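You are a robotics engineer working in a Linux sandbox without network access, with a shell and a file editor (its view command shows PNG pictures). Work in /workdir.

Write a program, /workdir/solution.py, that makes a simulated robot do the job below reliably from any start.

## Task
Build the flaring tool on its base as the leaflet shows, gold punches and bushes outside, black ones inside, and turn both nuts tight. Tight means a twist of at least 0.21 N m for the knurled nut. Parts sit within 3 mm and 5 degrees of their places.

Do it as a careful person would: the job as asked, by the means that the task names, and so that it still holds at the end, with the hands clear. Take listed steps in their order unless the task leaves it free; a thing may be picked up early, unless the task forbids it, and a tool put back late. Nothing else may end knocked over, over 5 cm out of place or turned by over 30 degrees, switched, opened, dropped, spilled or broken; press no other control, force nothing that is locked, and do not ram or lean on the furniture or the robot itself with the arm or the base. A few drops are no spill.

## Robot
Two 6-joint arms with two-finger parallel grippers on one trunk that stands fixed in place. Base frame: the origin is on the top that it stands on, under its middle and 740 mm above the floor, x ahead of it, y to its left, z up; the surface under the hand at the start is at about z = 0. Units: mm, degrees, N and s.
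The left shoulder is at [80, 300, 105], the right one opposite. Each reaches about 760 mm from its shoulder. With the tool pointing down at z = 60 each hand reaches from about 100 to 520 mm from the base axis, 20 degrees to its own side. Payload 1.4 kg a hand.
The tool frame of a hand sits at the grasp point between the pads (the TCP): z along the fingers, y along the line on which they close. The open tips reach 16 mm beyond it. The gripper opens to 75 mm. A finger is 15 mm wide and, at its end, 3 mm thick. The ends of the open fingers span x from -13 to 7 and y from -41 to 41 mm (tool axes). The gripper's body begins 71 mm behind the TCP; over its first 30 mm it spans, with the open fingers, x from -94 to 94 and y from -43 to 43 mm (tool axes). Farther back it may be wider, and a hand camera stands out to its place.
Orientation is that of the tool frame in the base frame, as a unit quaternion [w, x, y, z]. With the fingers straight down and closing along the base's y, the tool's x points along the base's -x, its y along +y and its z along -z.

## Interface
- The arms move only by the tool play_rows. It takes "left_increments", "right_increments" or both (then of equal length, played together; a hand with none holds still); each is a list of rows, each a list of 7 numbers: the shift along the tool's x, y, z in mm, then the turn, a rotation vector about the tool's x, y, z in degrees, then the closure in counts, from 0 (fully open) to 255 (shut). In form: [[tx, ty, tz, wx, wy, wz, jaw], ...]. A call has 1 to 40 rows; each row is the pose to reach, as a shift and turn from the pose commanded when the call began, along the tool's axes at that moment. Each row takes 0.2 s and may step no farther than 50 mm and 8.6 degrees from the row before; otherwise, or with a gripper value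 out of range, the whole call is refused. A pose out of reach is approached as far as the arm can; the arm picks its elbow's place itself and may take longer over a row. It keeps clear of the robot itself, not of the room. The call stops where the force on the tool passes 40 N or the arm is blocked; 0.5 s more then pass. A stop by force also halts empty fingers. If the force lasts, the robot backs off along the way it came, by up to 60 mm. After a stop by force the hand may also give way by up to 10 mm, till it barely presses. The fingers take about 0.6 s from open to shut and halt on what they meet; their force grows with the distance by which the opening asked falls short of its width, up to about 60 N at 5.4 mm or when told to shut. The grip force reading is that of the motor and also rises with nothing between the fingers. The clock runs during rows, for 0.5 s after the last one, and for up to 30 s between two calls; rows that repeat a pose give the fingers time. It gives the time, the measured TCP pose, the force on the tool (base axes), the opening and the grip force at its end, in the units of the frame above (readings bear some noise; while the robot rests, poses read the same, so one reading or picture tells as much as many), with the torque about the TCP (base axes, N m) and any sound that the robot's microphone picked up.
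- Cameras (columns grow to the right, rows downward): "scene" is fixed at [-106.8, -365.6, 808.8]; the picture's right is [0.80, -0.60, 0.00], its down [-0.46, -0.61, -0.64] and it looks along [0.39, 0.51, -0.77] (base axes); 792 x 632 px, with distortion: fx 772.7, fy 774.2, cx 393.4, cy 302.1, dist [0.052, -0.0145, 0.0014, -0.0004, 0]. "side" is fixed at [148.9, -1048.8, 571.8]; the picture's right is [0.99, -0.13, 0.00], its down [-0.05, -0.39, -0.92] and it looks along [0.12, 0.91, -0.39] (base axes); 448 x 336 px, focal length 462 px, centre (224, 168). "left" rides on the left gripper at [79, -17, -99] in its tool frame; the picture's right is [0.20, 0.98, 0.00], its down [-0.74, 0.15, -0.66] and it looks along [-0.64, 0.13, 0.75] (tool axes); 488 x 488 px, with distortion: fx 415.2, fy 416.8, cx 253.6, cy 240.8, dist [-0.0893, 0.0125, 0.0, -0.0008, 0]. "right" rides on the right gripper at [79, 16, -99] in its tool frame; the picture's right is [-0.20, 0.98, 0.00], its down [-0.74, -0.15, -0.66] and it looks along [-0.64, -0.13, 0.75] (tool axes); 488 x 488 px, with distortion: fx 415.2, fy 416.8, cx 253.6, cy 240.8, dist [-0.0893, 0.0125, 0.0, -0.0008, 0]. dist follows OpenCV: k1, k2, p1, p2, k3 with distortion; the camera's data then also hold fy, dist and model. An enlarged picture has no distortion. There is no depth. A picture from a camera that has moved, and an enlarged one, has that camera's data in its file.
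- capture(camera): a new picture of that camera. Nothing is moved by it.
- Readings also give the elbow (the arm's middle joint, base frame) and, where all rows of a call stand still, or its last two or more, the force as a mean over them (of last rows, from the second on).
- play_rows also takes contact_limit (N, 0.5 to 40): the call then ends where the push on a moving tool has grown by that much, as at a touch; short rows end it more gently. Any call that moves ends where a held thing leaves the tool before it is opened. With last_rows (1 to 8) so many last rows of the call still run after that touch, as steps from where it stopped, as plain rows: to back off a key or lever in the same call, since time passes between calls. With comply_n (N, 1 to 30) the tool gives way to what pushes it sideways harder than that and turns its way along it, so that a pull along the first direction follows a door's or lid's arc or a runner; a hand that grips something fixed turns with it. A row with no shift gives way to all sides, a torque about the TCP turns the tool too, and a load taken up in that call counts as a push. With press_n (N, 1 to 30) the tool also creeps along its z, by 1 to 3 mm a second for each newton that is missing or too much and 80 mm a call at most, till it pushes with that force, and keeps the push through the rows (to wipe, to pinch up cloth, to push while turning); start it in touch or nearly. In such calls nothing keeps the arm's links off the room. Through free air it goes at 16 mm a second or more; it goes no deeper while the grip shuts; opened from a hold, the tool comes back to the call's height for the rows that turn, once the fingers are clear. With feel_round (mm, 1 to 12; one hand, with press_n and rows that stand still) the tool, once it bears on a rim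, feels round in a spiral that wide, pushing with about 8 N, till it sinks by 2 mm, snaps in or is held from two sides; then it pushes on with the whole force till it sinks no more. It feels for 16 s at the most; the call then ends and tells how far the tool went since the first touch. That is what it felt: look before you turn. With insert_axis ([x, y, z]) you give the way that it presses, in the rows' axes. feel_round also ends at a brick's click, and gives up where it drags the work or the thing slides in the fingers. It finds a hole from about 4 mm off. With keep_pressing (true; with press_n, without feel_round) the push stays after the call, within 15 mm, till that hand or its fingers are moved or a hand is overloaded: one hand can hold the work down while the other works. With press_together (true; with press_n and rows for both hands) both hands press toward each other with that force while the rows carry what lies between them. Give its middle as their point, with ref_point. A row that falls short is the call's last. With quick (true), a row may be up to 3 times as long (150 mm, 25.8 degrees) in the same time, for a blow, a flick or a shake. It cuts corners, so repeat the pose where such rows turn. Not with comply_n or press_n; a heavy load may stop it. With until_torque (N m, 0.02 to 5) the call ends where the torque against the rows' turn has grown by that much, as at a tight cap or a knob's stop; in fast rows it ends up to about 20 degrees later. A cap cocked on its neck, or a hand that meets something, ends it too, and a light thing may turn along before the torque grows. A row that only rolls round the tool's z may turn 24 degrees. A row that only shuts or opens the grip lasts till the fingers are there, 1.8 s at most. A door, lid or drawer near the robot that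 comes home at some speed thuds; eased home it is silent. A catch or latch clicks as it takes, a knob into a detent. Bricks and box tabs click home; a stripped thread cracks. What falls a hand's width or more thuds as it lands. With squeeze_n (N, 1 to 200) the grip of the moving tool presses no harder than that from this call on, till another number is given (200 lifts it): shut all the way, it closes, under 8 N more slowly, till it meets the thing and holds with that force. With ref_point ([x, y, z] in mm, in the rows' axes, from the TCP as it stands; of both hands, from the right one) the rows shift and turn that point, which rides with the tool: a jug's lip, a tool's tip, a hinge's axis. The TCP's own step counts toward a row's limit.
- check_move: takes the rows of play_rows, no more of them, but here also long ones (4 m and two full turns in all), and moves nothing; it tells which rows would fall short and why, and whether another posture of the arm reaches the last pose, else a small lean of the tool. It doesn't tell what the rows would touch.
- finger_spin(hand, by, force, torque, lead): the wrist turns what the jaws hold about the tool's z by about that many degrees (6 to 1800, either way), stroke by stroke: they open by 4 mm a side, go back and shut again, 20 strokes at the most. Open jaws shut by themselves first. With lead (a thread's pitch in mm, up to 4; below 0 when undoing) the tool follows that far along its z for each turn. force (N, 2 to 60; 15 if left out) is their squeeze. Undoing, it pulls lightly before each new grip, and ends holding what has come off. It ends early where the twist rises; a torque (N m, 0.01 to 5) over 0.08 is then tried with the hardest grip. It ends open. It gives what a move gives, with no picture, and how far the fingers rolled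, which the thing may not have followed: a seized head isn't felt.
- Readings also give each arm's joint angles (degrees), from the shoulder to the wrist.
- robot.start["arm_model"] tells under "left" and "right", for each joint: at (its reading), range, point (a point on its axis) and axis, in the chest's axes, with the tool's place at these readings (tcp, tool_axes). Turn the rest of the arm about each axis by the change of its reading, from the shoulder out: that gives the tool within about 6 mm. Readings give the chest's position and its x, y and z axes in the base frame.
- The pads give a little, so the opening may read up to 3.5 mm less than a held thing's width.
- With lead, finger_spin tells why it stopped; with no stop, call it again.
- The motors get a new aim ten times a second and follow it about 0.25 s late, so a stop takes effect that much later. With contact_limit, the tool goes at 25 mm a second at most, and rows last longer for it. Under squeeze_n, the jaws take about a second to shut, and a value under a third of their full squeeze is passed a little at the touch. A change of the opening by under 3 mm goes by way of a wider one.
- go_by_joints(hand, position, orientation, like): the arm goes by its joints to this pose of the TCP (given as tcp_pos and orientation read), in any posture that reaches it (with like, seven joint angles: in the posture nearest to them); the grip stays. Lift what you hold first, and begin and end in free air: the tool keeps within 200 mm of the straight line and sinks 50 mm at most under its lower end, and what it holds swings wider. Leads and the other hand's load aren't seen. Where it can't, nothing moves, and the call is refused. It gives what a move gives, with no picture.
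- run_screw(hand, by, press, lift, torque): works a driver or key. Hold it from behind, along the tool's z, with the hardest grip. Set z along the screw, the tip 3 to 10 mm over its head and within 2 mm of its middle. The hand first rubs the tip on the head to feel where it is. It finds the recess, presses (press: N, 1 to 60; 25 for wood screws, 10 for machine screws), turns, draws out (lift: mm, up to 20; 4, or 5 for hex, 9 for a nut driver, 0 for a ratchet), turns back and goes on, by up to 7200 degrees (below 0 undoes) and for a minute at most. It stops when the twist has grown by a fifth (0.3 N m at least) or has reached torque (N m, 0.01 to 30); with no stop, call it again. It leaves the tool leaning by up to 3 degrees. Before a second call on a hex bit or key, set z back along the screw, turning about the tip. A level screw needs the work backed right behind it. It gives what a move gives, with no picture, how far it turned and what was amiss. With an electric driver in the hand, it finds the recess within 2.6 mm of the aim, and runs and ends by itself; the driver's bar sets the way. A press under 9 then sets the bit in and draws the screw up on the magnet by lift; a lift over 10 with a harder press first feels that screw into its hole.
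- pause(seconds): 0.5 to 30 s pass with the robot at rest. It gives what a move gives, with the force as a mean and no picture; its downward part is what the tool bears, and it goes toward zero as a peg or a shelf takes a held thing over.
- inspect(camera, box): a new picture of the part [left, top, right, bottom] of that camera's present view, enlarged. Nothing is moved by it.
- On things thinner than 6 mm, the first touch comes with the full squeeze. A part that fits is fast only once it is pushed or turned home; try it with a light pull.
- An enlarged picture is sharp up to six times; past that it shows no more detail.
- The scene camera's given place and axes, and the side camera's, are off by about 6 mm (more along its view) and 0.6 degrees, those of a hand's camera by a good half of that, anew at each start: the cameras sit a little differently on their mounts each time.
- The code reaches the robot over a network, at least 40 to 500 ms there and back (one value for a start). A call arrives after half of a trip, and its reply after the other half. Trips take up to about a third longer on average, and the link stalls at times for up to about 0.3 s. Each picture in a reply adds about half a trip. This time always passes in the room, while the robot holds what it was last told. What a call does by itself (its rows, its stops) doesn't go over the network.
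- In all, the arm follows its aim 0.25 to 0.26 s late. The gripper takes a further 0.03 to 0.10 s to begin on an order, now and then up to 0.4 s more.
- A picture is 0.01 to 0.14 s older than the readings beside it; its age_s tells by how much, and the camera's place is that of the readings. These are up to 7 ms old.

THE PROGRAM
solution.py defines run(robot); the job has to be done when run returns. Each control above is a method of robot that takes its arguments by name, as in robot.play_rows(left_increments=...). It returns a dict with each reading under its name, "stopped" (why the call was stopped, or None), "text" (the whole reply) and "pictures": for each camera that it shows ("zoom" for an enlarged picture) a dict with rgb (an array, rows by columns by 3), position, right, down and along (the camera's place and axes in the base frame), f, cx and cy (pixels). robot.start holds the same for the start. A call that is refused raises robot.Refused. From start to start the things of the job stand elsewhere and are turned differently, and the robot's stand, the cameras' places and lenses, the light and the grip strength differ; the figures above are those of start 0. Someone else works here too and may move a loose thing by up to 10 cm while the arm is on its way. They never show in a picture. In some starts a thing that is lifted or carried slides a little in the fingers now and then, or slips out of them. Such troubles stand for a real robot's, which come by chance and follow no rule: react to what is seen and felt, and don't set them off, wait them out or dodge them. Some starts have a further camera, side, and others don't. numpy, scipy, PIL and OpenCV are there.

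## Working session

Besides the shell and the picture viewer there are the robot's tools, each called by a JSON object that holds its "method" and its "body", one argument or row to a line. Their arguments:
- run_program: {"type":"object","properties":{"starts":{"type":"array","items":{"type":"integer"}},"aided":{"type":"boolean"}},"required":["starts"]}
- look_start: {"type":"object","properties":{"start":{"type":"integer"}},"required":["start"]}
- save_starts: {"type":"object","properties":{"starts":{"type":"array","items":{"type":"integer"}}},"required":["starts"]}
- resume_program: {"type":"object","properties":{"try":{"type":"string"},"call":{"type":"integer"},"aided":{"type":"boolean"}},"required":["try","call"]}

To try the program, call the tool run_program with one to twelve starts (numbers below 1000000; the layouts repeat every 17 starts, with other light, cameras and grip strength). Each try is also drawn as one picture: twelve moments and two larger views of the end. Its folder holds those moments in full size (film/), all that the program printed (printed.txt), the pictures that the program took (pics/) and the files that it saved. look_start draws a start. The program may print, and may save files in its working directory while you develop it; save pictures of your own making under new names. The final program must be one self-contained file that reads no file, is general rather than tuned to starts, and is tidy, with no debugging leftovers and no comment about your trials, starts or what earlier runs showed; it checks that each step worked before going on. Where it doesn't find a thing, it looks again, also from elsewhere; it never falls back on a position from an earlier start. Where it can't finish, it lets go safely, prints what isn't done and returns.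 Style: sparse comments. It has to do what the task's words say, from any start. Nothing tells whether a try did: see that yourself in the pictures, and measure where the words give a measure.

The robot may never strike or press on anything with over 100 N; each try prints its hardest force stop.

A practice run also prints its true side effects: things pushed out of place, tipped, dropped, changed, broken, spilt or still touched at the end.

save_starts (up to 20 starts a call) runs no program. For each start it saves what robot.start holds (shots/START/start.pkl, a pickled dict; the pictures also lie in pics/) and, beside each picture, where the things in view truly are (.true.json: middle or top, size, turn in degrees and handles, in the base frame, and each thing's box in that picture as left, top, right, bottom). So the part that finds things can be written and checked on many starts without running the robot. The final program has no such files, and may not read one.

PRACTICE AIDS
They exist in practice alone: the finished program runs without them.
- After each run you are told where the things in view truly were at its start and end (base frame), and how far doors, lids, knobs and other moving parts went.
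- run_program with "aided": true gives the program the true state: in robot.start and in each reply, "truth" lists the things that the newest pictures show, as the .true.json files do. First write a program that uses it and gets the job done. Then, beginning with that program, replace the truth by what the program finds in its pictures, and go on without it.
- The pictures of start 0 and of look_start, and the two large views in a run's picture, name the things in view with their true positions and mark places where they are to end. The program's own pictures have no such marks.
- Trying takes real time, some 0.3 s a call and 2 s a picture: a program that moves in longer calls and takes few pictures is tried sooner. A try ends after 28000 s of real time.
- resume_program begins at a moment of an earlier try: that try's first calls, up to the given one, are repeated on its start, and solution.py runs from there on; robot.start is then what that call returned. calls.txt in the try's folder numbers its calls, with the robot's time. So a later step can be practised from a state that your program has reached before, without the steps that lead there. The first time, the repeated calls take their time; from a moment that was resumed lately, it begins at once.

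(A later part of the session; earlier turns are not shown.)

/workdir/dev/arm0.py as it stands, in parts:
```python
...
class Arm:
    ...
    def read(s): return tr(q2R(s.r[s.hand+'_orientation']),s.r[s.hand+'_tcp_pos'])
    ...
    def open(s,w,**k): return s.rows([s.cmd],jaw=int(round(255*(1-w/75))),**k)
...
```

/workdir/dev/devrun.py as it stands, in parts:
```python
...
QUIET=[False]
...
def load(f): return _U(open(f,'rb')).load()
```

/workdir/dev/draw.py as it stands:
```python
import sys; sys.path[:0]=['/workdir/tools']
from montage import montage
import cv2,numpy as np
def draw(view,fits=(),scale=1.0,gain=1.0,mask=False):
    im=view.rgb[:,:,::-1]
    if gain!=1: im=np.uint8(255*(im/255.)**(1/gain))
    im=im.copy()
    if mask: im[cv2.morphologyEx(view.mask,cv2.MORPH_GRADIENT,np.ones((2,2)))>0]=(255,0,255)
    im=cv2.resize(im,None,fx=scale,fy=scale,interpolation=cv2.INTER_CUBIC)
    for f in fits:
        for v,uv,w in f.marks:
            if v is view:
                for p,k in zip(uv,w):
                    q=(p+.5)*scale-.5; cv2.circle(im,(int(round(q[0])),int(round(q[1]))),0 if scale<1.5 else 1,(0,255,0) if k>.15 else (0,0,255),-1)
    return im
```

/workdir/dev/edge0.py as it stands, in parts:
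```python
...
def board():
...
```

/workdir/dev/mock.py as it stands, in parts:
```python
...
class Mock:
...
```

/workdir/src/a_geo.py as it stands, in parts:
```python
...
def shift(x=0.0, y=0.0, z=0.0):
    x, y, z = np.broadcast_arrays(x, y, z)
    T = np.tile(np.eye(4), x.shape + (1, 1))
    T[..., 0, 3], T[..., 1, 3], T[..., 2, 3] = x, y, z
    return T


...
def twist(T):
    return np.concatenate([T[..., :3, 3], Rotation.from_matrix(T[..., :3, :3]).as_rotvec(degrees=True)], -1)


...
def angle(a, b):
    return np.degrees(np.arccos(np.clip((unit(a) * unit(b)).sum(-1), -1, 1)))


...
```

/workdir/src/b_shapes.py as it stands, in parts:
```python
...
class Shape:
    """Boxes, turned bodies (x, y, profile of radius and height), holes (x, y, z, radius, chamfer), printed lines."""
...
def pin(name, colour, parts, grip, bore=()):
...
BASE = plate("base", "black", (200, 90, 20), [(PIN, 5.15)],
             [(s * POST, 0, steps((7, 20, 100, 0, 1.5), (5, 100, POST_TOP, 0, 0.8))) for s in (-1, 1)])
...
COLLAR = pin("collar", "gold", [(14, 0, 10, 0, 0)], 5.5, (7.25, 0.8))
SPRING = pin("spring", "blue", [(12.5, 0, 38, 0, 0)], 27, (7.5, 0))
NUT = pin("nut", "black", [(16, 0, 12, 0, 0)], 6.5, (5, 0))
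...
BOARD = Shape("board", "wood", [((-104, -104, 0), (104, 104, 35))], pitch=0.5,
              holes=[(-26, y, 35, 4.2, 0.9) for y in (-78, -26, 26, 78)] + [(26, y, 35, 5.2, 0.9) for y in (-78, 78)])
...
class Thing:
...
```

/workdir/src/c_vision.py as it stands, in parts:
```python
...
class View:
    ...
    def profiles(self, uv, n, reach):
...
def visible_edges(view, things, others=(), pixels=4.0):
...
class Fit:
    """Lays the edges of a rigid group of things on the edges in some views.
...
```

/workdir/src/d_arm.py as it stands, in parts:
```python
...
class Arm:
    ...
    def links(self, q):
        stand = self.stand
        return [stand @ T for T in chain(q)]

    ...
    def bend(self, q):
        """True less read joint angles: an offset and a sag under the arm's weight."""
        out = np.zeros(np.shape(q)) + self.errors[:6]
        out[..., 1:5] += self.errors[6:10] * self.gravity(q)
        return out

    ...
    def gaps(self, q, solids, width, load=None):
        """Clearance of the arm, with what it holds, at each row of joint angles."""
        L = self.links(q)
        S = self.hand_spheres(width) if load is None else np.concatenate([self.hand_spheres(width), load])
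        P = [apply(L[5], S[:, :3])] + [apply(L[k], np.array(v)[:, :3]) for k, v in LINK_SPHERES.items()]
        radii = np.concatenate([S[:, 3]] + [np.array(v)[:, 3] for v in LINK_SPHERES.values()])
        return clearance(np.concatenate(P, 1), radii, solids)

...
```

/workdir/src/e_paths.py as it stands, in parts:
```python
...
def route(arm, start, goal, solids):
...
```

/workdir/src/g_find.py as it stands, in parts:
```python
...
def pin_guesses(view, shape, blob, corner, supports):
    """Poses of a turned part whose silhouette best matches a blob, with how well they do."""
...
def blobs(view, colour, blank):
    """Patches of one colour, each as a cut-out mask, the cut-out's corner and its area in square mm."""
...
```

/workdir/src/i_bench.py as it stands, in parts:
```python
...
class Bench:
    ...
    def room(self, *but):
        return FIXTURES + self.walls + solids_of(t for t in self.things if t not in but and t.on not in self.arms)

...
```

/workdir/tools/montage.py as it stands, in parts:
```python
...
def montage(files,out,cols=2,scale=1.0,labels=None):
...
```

```bash
cd /workdir && cat $(ls -d runs/* | tail -1)/log.txt | cut -c1-500
```

```text
  75  139    TEXT 53 left hand out of reach, approached as far as the arm can: row 14 (row 14: the arm would meet the robot's body; short by 12.0 mm and 7.0 degrees) | left joints allow a turn about the tool's z of: [60.0, 0.0] [87.8, -53.9, 0.0, 139.6, 61.8, 113.1, -24.2] [-43.6, -35.1, 0.0, 130.1, 64.8, 90.4, 2.4]
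  75  139 the left arm was stopped: out of reach corner [-89.3 -61.5 158.9  46.4 -20.5  13.9]
 174  284    TEXT 133 right hand out of reach, approached as far as the arm can: row 3 (row 3: the arm would meet the robot's body; short by 7.0 mm and 6.0 degrees) | right joints allow a turn about the tool's z of: [120.0, -110.0] [-49.4, -35.2, 0.0, 131.3, 69.3, 92.2, -1.2] [-41.6, -36.8, 0.0, 132.1, 65.1, 87.4, -7.0]
 174  284 the right arm was stopped: out of reach die [ -19.7  -53.1  154.1   67.   -40.1 -111.9]
 174  286    TEXT 134 right hand out of reach, approached as far as the arm can: row 1 (row 1: the arm would meet the robot's body; short by 21.0 mm and 4.0 degrees) | right joints allow a turn about the tool's z of: [120.0, -110.0] [-49.4, -35.2, 0.0, 131.3, 69.3, 92.2, -1.2] [-41.6, -36.8, 0.0, 132.1, 65.1, 87.4, -7.0]
 174  286 the right arm was stopped: out of reach die [-13.8 -34.2 145.2  60.3 -29.   18.6]
```

```bash
cd /workdir && cat > /tmp/c1.py <<'EOF'
import sys,os; os.makedirs('/tmp/x_start0',exist_ok=True); os.chdir('/tmp/x_start0'); sys.path[:0]=['/workdir/dev']
from devrun import *
from k_skills import *
from draw import *
out,things=load('/workdir/runs/020_start0/close.pkl')
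montage([v.rgb[:,:,::-1] for n,p,v,z in out],'/workdir/viz/m1.png',7,0.45,[n+str(v.number) for n,p,v,z in out])
montage([cv2.resize(z.rgb[:,:,::-1],(400,400)) for n,p,v,z in out][:20],'/workdir/viz/m2.png',5,0.8,[n+str(v.number) for n,p,v,z in out])
montage([cv2.resize(z.rgb[:,:,::-1],(400,400)) for n,p,v,z in out][20:],'/workdir/viz/m3.png',5,0.8,[n+str(v.number) for n,p,v,z in out][20:])
print(out[0][3].rgb.shape)
EOF
python3 /tmp/c1.py
```

```text
(488, 488, 3)
```

View /workdir/viz/m1.png

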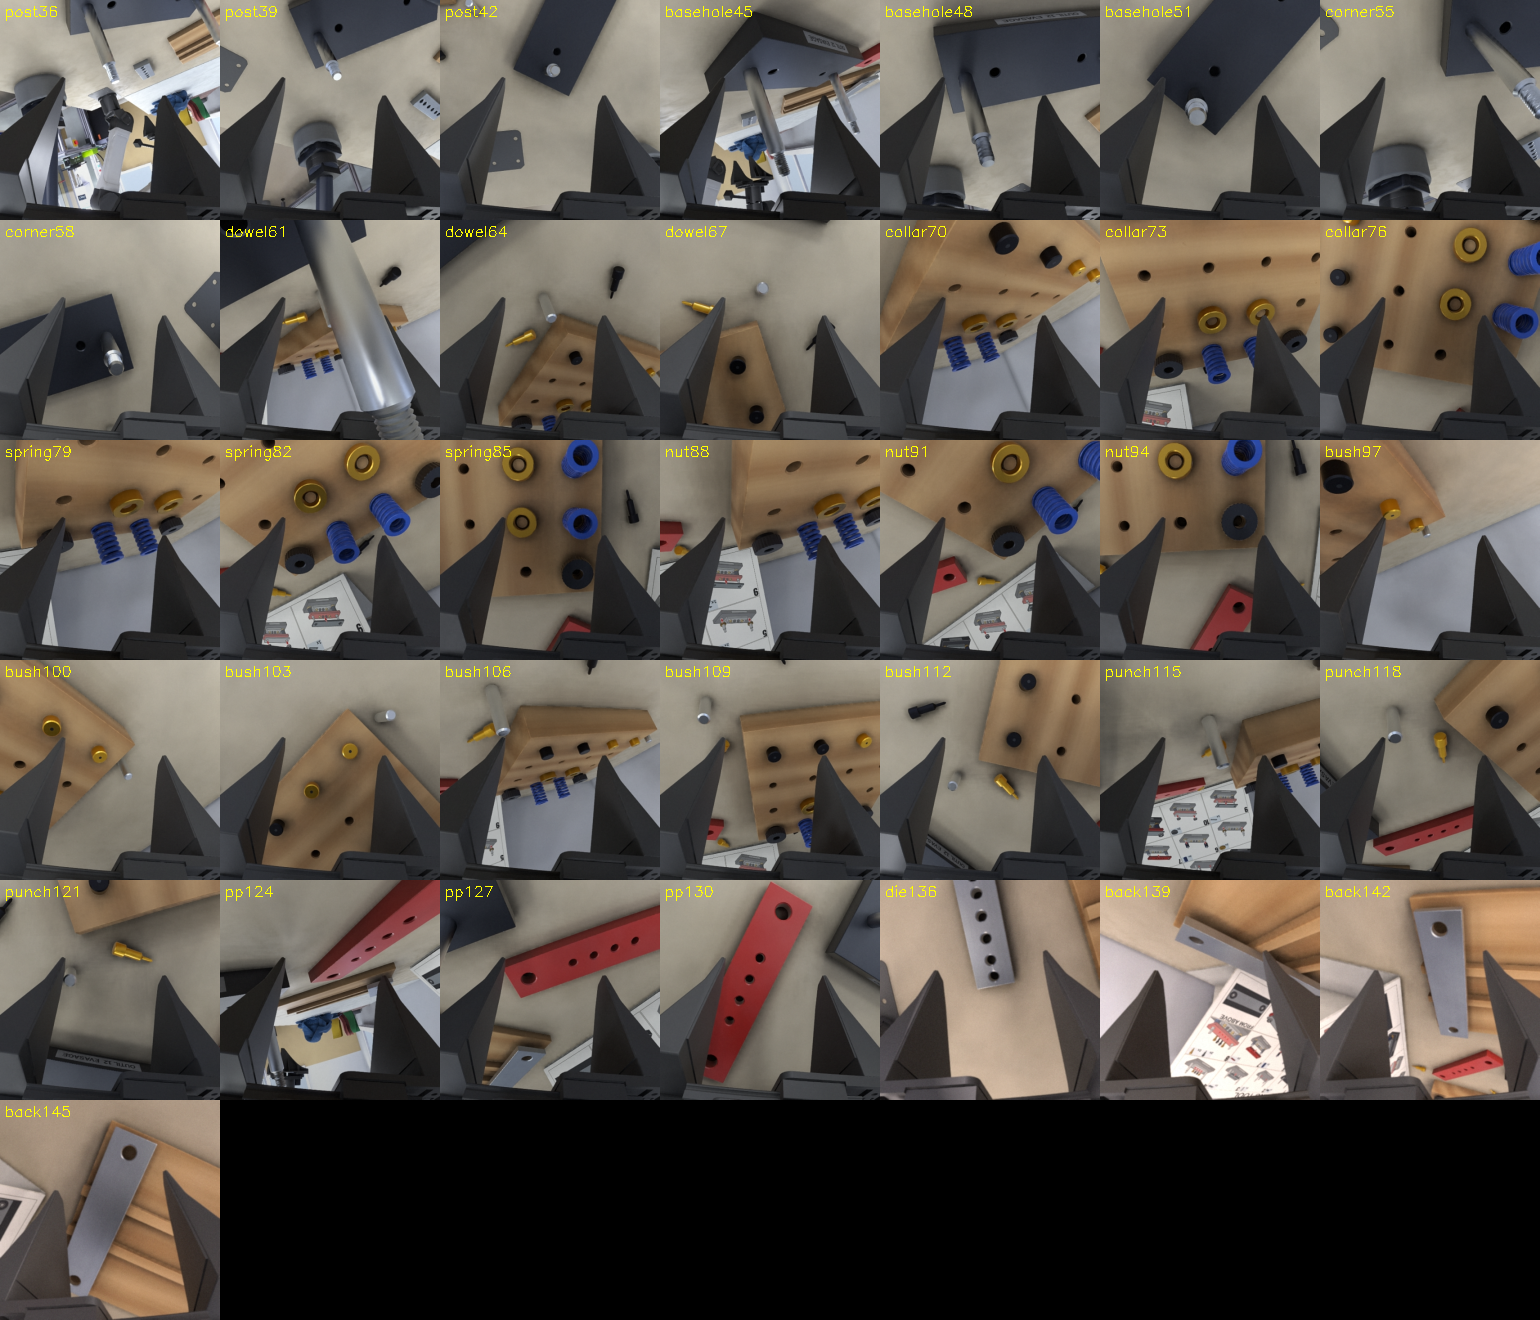

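View /workdir/viz/m2.png

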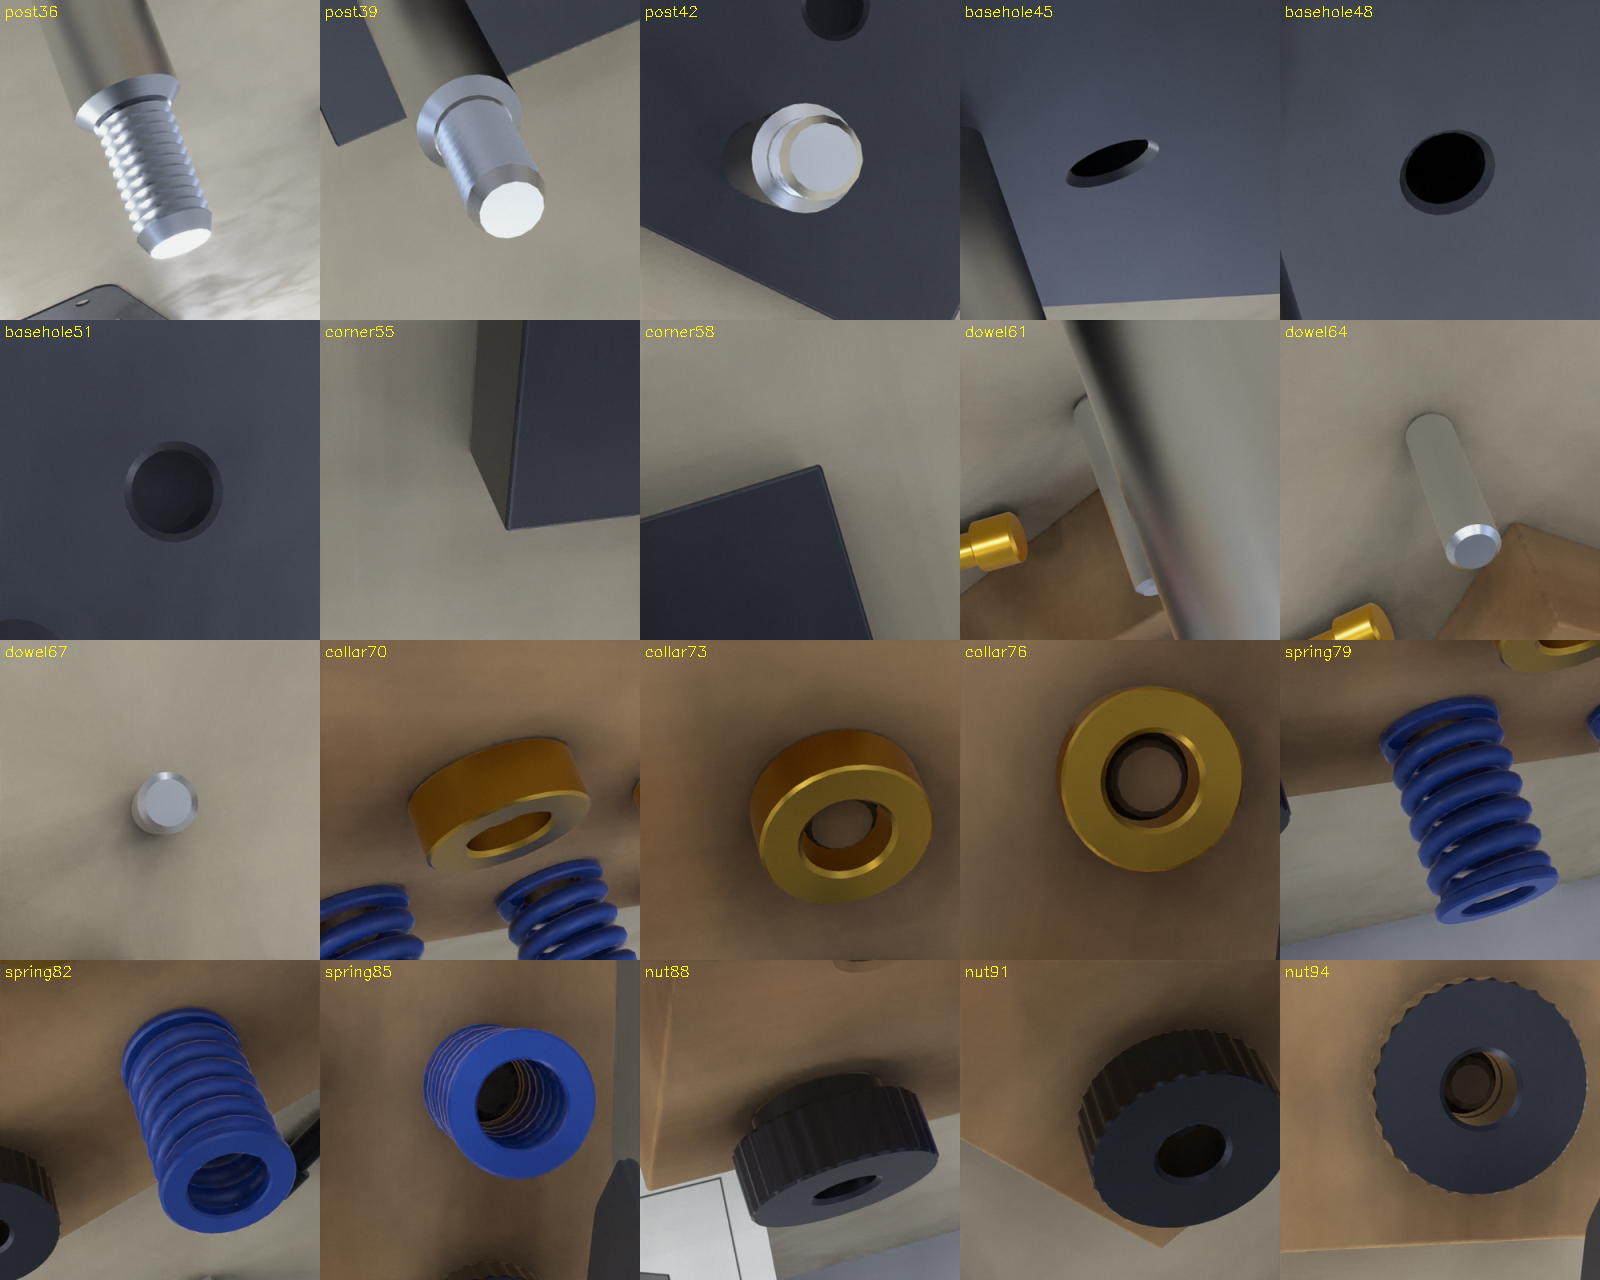

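View /workdir/viz/m3.png

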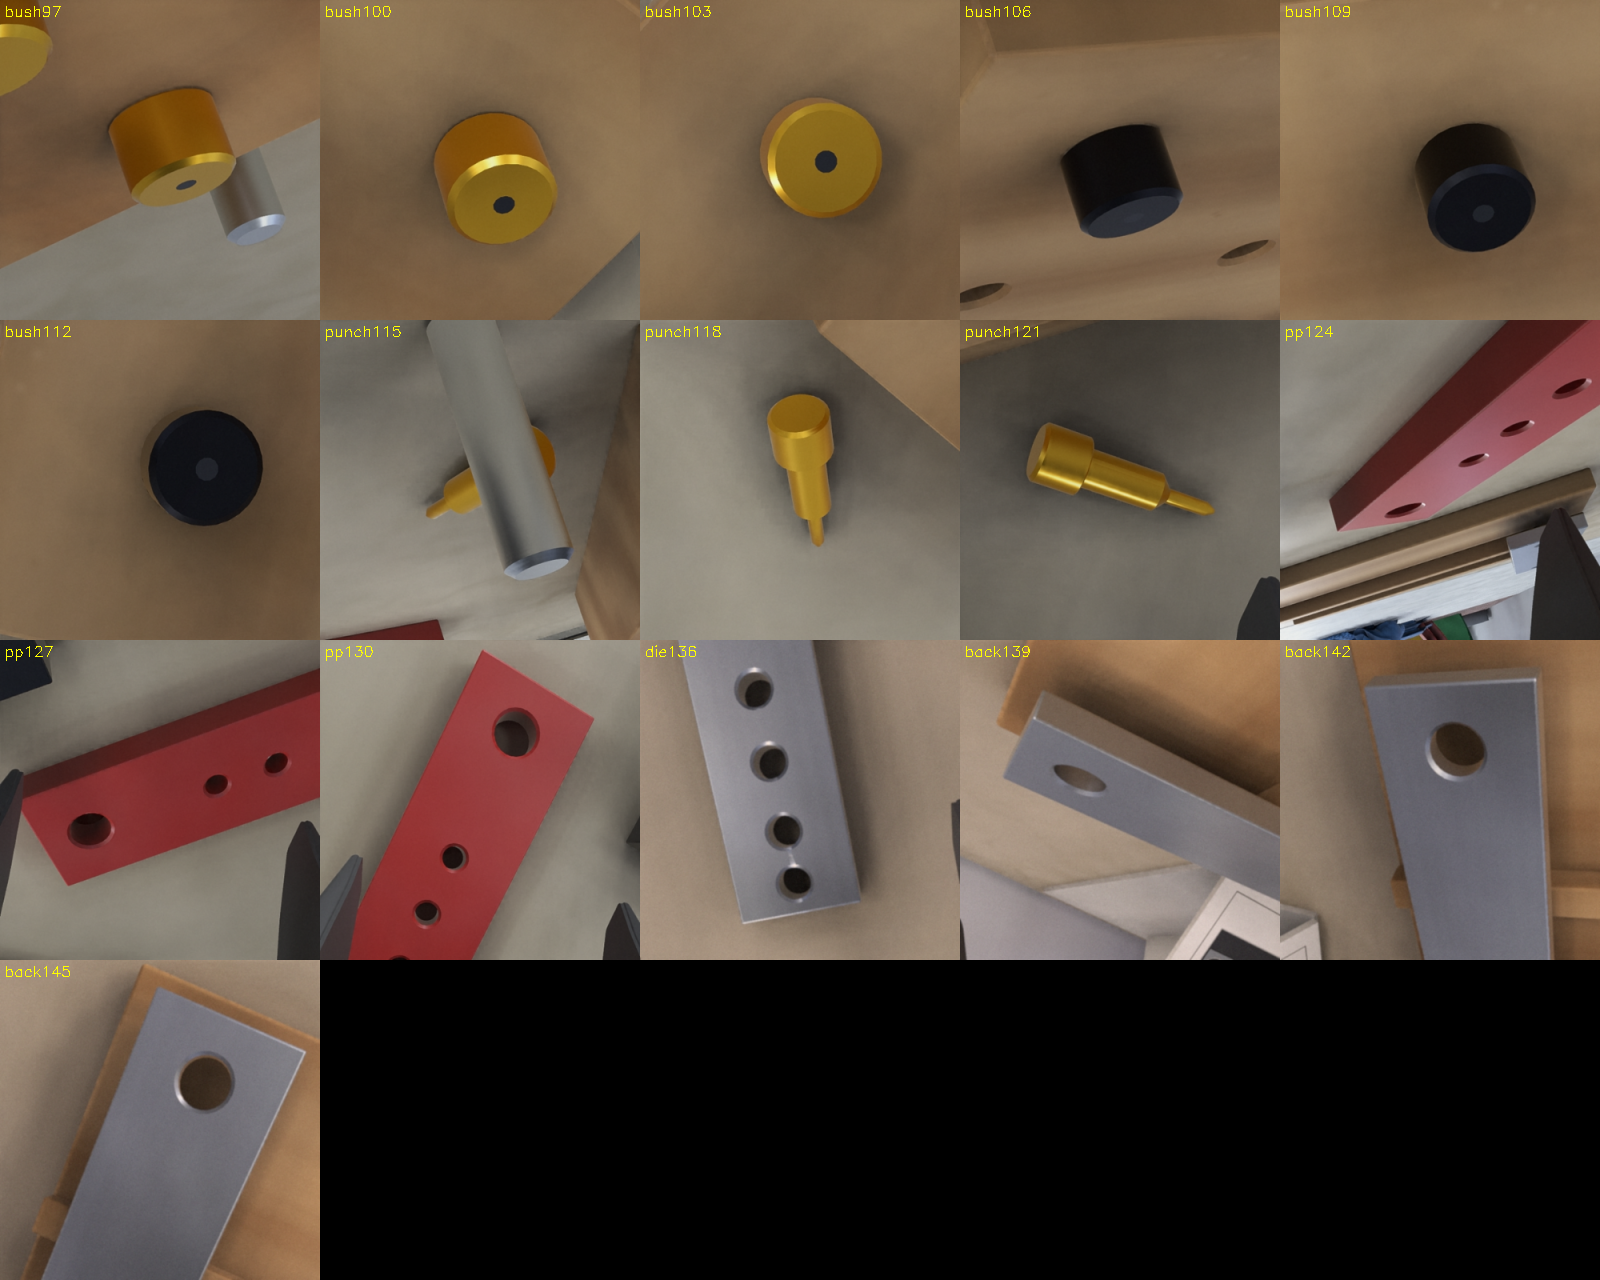

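```bash
cd /workdir && cat > /tmp/c2.py <<'EOF'
import sys,os; os.chdir('/tmp/x_start0'); sys.path[:0]=['/workdir/dev']
from devrun import *
from k_skills import *
from draw import *
QUIET[0]=True
out,things=load('/workdir/runs/020_start0/close.pkl')
V={}
for n,p,v,z in out:
    for w in (v,z): w.tone=View({'f':1,'cx':0,'cy':0,'rgb':w.rgb},w.T).tone
    V[v.number]=(p,v,z)
base=[t for t in things if t.shape is BASE][0]; board=[t for t in things if t.shape is BOARD][0]
def grp(t): return [t]+[x for x in things if x.on is t]
for k,(p,v,z) in V.items():
    if 64<=k<=121:
        f=Fit([v],grp(board),(8,8,2,.3,.3,2),reach=4,search=10); print(k,round(f.support,2),f.count,twist(inv(f.pivot)@f.move@f.pivot))
from scipy.optimize import minimize
def score(shape,T,views):
    s=[]
    for w in views:
        P,uv,n=visible_edges(w,[Thing(shape,T)],(),3)
        if len(P):
            o,g=w.profiles(uv,n,3); s.append((g/(g+8)*np.exp(-o**2/2/1.0**2)).sum(1)/5)
    return np.concatenate(s)
ims=[]
def show(name,shape,T,keys,sig=(4,4,2,.3,.3,.3),pre=None):
    for k in keys:
        p,v,z=V[k]; T1=T
        if pre:
            f=Fit([v],grp(pre),(8,8,2,.3,.3,2),reach=4,search=10); T1=f.move@T
        f=Fit([z],[Thing(shape,T1)],sig,reach=1.5,search=4 if pre else 14); print(name,k,round(f.support,2),twist(inv(f.pivot)@f.move@f.pivot))
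        ims.append(draw(z,[f],1.0,1.3))
exec(open('/tmp/c2b.py').read())
montage(ims,'/workdir/viz/m1.png',4,0.85)
EOF
cat > /tmp/c2b.py <<'EOF'
def th(sh): return [t for t in things if t.shape is sh][0]
P=Shape('post','steel',turned=[(0,0,[(0,60),(7,60),(7,97),(5,99),(5,114.5),(3.8,117),(0,117)])])
show('post',P,base.T@shift(80,0,0),(36,39,42),(2,2,2,.3,.3,.3),base)
N=pin('nut','black',[(11,0,4,0,0),(16,4,16,0,0)],10,(5.2,0.9))
show('nut',N,th(NUT).T,(88,91,94),pre=board)
C=pin('collar','gold',[(14,0,10,0,0.5)],5,(7.25,0.9))
show('collar',C,th(COLLAR).T,(70,76),pre=board)
Bs=pin('b','gold',[(5,0,13,0.8,0),(7,13,23,0,0.8)],18,(1.3,0))
show('bush',Bs,board.T@shift(-78,78,22),(97,100),pre=board)
show('spring',SPRING,th(SPRING).T,(79,85),pre=board)
EOF
python3 /tmp/c2.py
```

```text
64 0.69 387 [-3.1 -0.1  0.9  0.1  0.  -0.1]
67 0.65 129 [-2.6 -0.1  0.6 -0.   0.   0.1]
70 0.65 1056 [ 4.5  5.4 -0.   0.1 -0.1  1.5]
73 0.62 820 [3.5 5.4 0.8 0.2 0.  1.5]
76 0.75 756 [ 2.3  4.1  0.2 -0.1 -0.1  0.9]
79 0.64 1046 [4.5 4.9 1.  0.  0.  1.4]
82 0.65 946 [ 3.9  4.9 -0.4 -0.2 -0.2  1.4]
85 0.68 738 [ 3.3  4.   0.1 -0.1 -0.   1. ]
88 0.58 836 [ 4.2  2.5  0.8 -0.1  0.   1.3]
91 0.63 699 [ 3.7  4.6  1.  -0.1 -0.2  1.5]
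94 0.71 495 [ 3.   4.1  1.5 -0.1 -0.2  1.4]
97 0.59 366 [-0.   4.3 -1.7 -0.2  0.1  1.7]
100 0.81 341 [ 1.1  3.9  1.5 -0.   0.   1.2]
103 0.77 248 [1.7 4.3 1.2 0.  0.  0.9]
106 0.71 900 [ 3.9  3.9 -0.2  0.1 -0.1  1.2]
109 0.69 612 [1.7 5.3 0.3 0.  0.  1.3]
112 0.7 197 [ 1.8  4.1  2.1 -0.   0.1  1. ]
115 0.78 446 [ 4.8  2.6 -0.6  0.1 -0.   1.1]
118 0.81 224 [ 1.   4.7  1.4 -0.   0.1  1.5]
121 0.89 193 [ 2.7  3.3 -0.   0.1 -0.   1.1]
post 36 0.74 [ 0.6  0.9 -1.   0.   0.4  0. ]
post 39 0.78 [ 0.1 -0.3 -0.5  0.3  0.  -0. ]
post 42 0.83 [-0.2 -0.2 -0.6  0.   0.2 -0. ]
nut 88 0.7 [ 1.9  1.5 -0.6  0.   0.2 -0. ]
nut 91 0.52 [ 4.  -1.9 -4.9 -0.  -0.   0. ]
nut 94 0.57 [ 0.4 -0.4 -5.  -0.1 -0.1 -0. ]
collar 70 0.82 [ 0.8  1.6 -0.3  0.1 -0.1  0. ]
collar 76 0.94 [ 0.3  0.  -0.1  0.1  0.1 -0. ]
bush 97 0.73 [ 2.1  3.9 -1.3  0.4  0.2 -0. ]
bush 100 0.84 [ 1.8  1.  -1.5  0.2 -0.  -0. ]
spring 79 0.49 [ 1.6  1.9 -0.5 -0.1  0.1  0. ]
spring 85 0.9 [ 0.4 -0.2 -1.3  0.1 -0.4  0. ]
```

View /workdir/viz/m1.png

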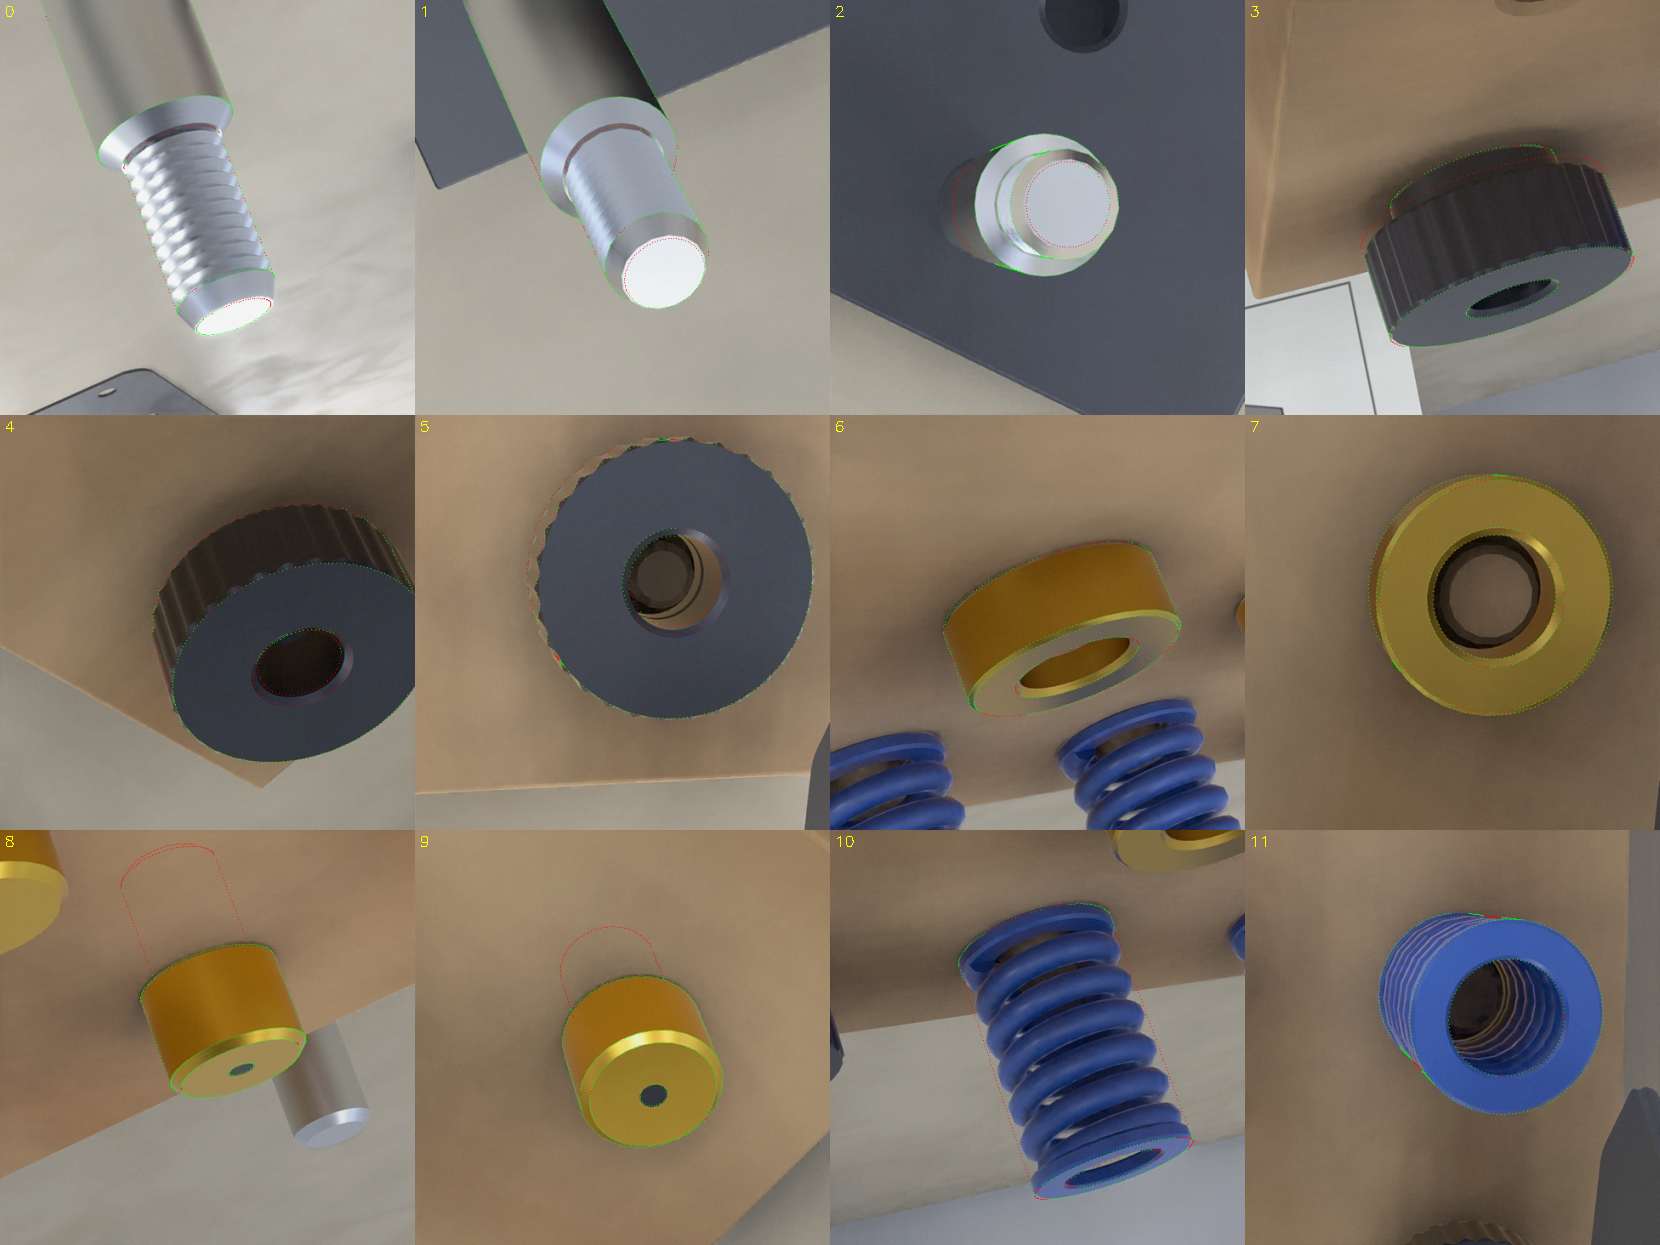

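```bash
cd /workdir && cat > /tmp/c2b.py <<'EOF'
def th(sh): return [t for t in things if t.shape is sh][0]
def tune(name,make,x,T,keys,pre=None,sig=(3,3,1,.3,.3,.3),search=4,steps=(0.6,0.3,0.15)):
    x=np.array(x,float); Ts={}
    for k in keys:
        p,v,z=V[k]; T1=T
        if pre: T1=Fit([v],grp(pre),(8,8,2,.3,.3,2),reach=4,search=10).move@T
        Ts[k]=Fit([z],[Thing(make(*x),T1)],sig,reach=1.5,search=search).T
    def val(x):
        sh=make(*x); return np.mean([score(sh,Fit([V[k][2]],[Thing(sh,Ts[k])],(.5,.5,.5,.2,.2,sig[5]),reach=.6).T,[V[k][2]]).mean() for k in keys])
    best=val(x)
    for st in steps:
        for i in range(len(x)):
            for d in (st,-st):
                while True:
                    y=x.copy(); y[i]+=d; s=val(y)
                    if s>best+1e-4: x,best=y,s
                    else: break
    print(name,x.round(2).tolist(),round(best,3),flush=True)
    for k in keys[:2]:
        f=Fit([V[k][2]],[Thing(make(*x),Ts[k])],(.5,.5,.5,.2,.2,sig[5]),reach=.6); ims.append(draw(V[k][2],[f],1.0,1.3))
tune('post',lambda a,b,c,d,e:Shape('post','steel',turned=[(0,0,[(0,60),(7,60),(7,a),(e,b),(e,c),(d,117),(0,117)])]),(97,98.6,114.5,4,5),base.T@shift(80,0,0),(36,39,42),base)
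tune('nut',lambda a,b,c,d,e:pin('nut','black',[(a,0,b,0,0),(c,b,16,0,0)],10,(d,e)),(11.3,5.2,15.6,5.2,0.9),th(NUT).T,(88,91,94),board)
tune('spring',lambda a,b,c:pin('s','blue',[(12.5,0,a,0,0),(b,a,38-a,0,0),(12.5,38-a,38,0,0)],10,(c,0)),(2.2,12,7.5),th(SPRING).T,(79,82,85),board)
D=th(DOWEL).T@shift(0,0,0); D[:2,3]+=(7,-5)
tune('dowel',lambda a,b:Shape('d','steel',turned=[(0,0,[(0,0),(5-a,0),(5,b),(5,40-b),(5-a,40),(0,40)])]),(1,1),D,(64,67),None,(6,6,1,.3,.3,.3),12)
for key,sh,holes,ks in (('pp',PUNCH_PLATE,lambda a,b,c:[(80,a,c),(33,b,c),(11,b,c)],(127,130)),('die',DIE_PLATE,lambda a,b,c:[(50,a,c),(33,b,c),(11,b,c)],(136,)),('back',BACKING_PLATE,lambda a,b,c:[(80,a,c)],(142,145))):
    T=th(sh).T.copy(); T[:2,3]+=(7,-5)
    tune(key,lambda a,b,c:Shape('p','x',[(sh.lo,sh.hi)],(),[(s*u,0,sh.hi[2],r,ch) for u,r,ch in holes(a,b,c) for s in (-1,1)],pitch=.3),{'pp':(7.3,4.15,.9),'die':(5.3,5.15,.9),'back':(7.3,0,.9)}[key],T,ks,None,(8,8,1,.3,.3,2),14,(.3,.15))
EOF
sed -i 's/if 64<=k<=121/if 0/' /tmp/c2.py; time python3 /tmp/c2.py
```

```text
post [96.85, 98.6, 114.65, 4.0, 5.0] 0.452
nut [10.4, 5.05, 15.45, 5.2, 0.9] 0.404
spring [2.2, 12.0, 7.5] 0.438
dowel [1.15, 1.15] 0.34
pp [7.3, 4.15, 0.9] 0.454
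die [4.25, 5.15, 0.9] 0.436
back [7.15, 0.0, 1.35] 0.41
real	0m19.913s
user	0m18.659s
sys	0m0.560s
```

View /workdir/viz/m1.png

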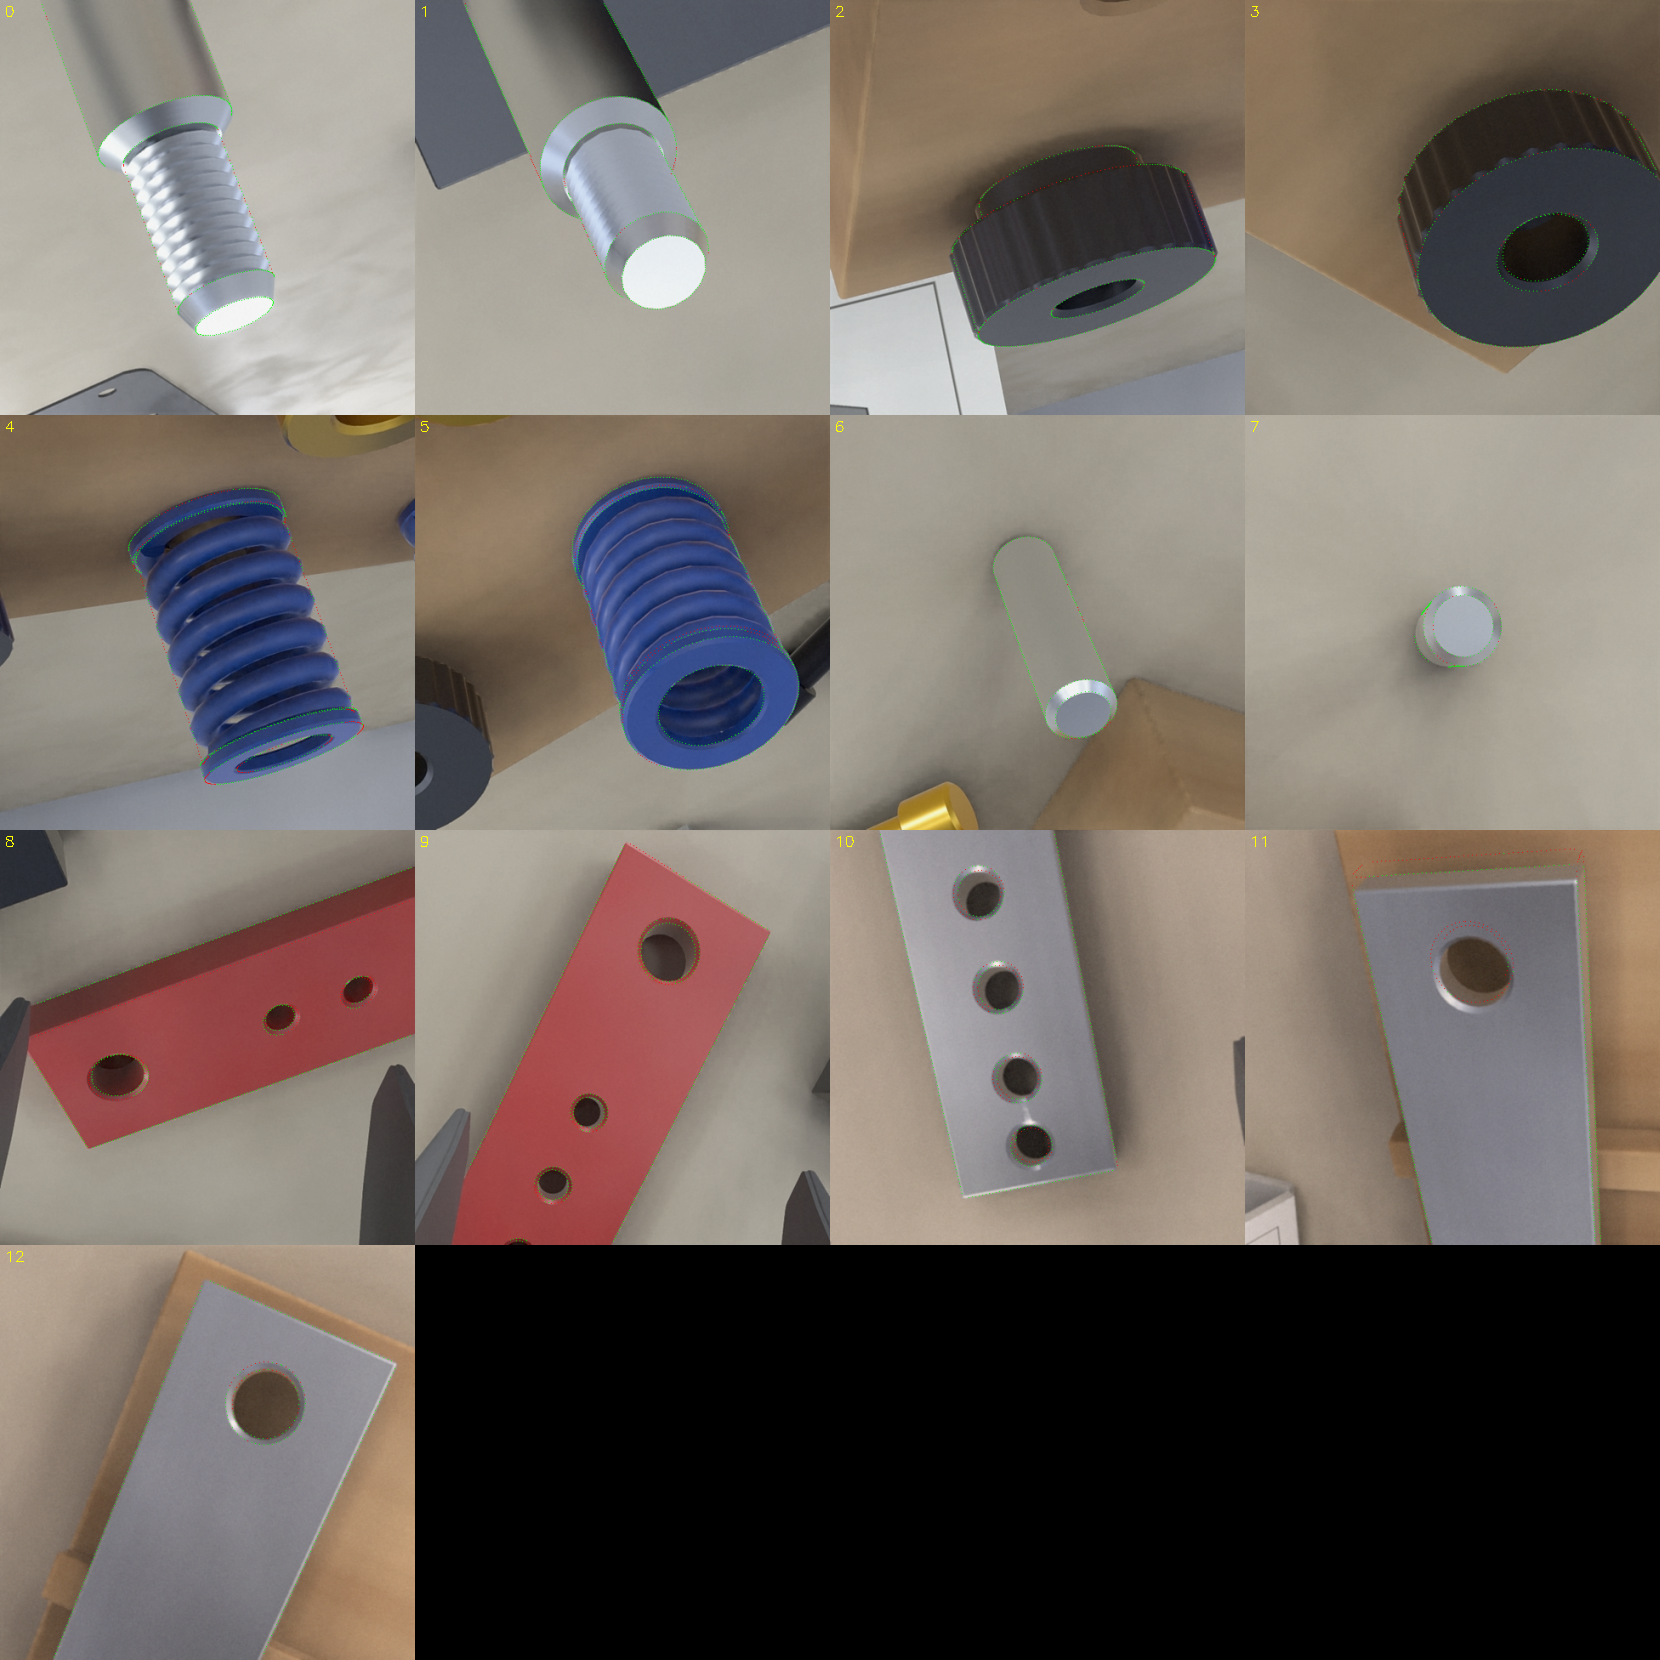

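```bash
cd /workdir && python3 - <<'EOF'
s=open('/tmp/c2b.py').read()
s=s[:s.index("tune('post'")]+'''
p,v,z=V[121]
for w in (v,z): w.white=np.median(v.rgb[:200].reshape(-1,3),0)
bl=[b for b in blobs(z,'gold',z.mask*0)]
g=pin_guesses(z,PUNCH['gold'],bl[0][0],bl[0][1],[]); print([round(x[0],2) for x in g])
mk=lambda a,b,c,d,e,f,h:Shape('p','gold',turned=[(0,0,[(0,0),(a,0),(1.5,b),(1.5,c),(d,c),(4,e),(4,30),(6-h,30),(6,30+h),(6,40-f),(6-f,40),(0,40)])])
x=(0.6,2,11.5,3,13,.8,.3)
T=Fit([z],[Thing(mk(*x),g[0][1])],(3,3,1,1,1,8),reach=3).T
print(angle(T[:3,2],UP),T[:3,3])
tune('punch',mk,x,T,(121,118),None,(3,3,1,1,1,8))
im=cv2.imread('/workdir/runs/017_start0/pics/093_left.png') if os.path.exists('/workdir/runs/017_start0/pics/093_left.png') else None
ims.append(cv2.resize(im[0:260,140:400],(488,488),interpolation=cv2.INTER_CUBIC))
ims.append(cv2.resize(cv2.imread('/workdir/runs/017_start0/fits/0093.jpg')[0:390,210:600],(488,488),interpolation=cv2.INTER_CUBIC))
from mock import Mock
b=Bench(Mock(0)); b.things=things; a=b.arms[0]
a.errors=np.array([-0.9,0.8,0.1,-2.6,1.5,-0.4,0,0,-0.2,0.8,4.1,-0.9,-0.8,-0.1,0,-0.2,0,-1.1,-1.2,1.5,0])
for k0,k1 in ((67,70),(121,124)):
    q0,q1=[V[k][1].read+a.bend(V[k][1].read) for k in (k0,k1)]
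    way=np.array([q0]+list(route(a,q0,q1,b.room()))); print(way)
    q=np.concatenate([np.linspace(x,y,12) for x,y in zip(way,way[1:])]); print(a.gaps(q,b.room(),75)); print(a.links(q)[-1][:,:3,3].T)
'''
open('/tmp/c2b.py','w').write(s)
EOF
python3 /tmp/c2.py; ls runs/017_start0/pics | tail -4
```

```text
[np.float64(0.71), np.float64(0.6), np.float64(0.56)]
82.87568419717313 [363.8 229.3   2.4]
punch [0.45, 1.85, 12.85, 2.4, 13.45, 0.8, 0.3] 0.471
117_left.json
117_left.png
119_left.json
119_left.png/workdir/src/b_shapes.py:48: RuntimeWarning: divide by zero encountered in scalar divide
  a = np.arange(0, 2 * np.pi, self.pitch / r)
Traceback (most recent call last):
  File "/tmp/c2.py", line 32, in <module>
    exec(open('/tmp/c2b.py').read())
    ~~~~^^^^^^^^^^^^^^^^^^^^^^^^^^^^
  File "<string>", line 32, in <module>
TypeError: 'NoneType' object is not subscriptable
```

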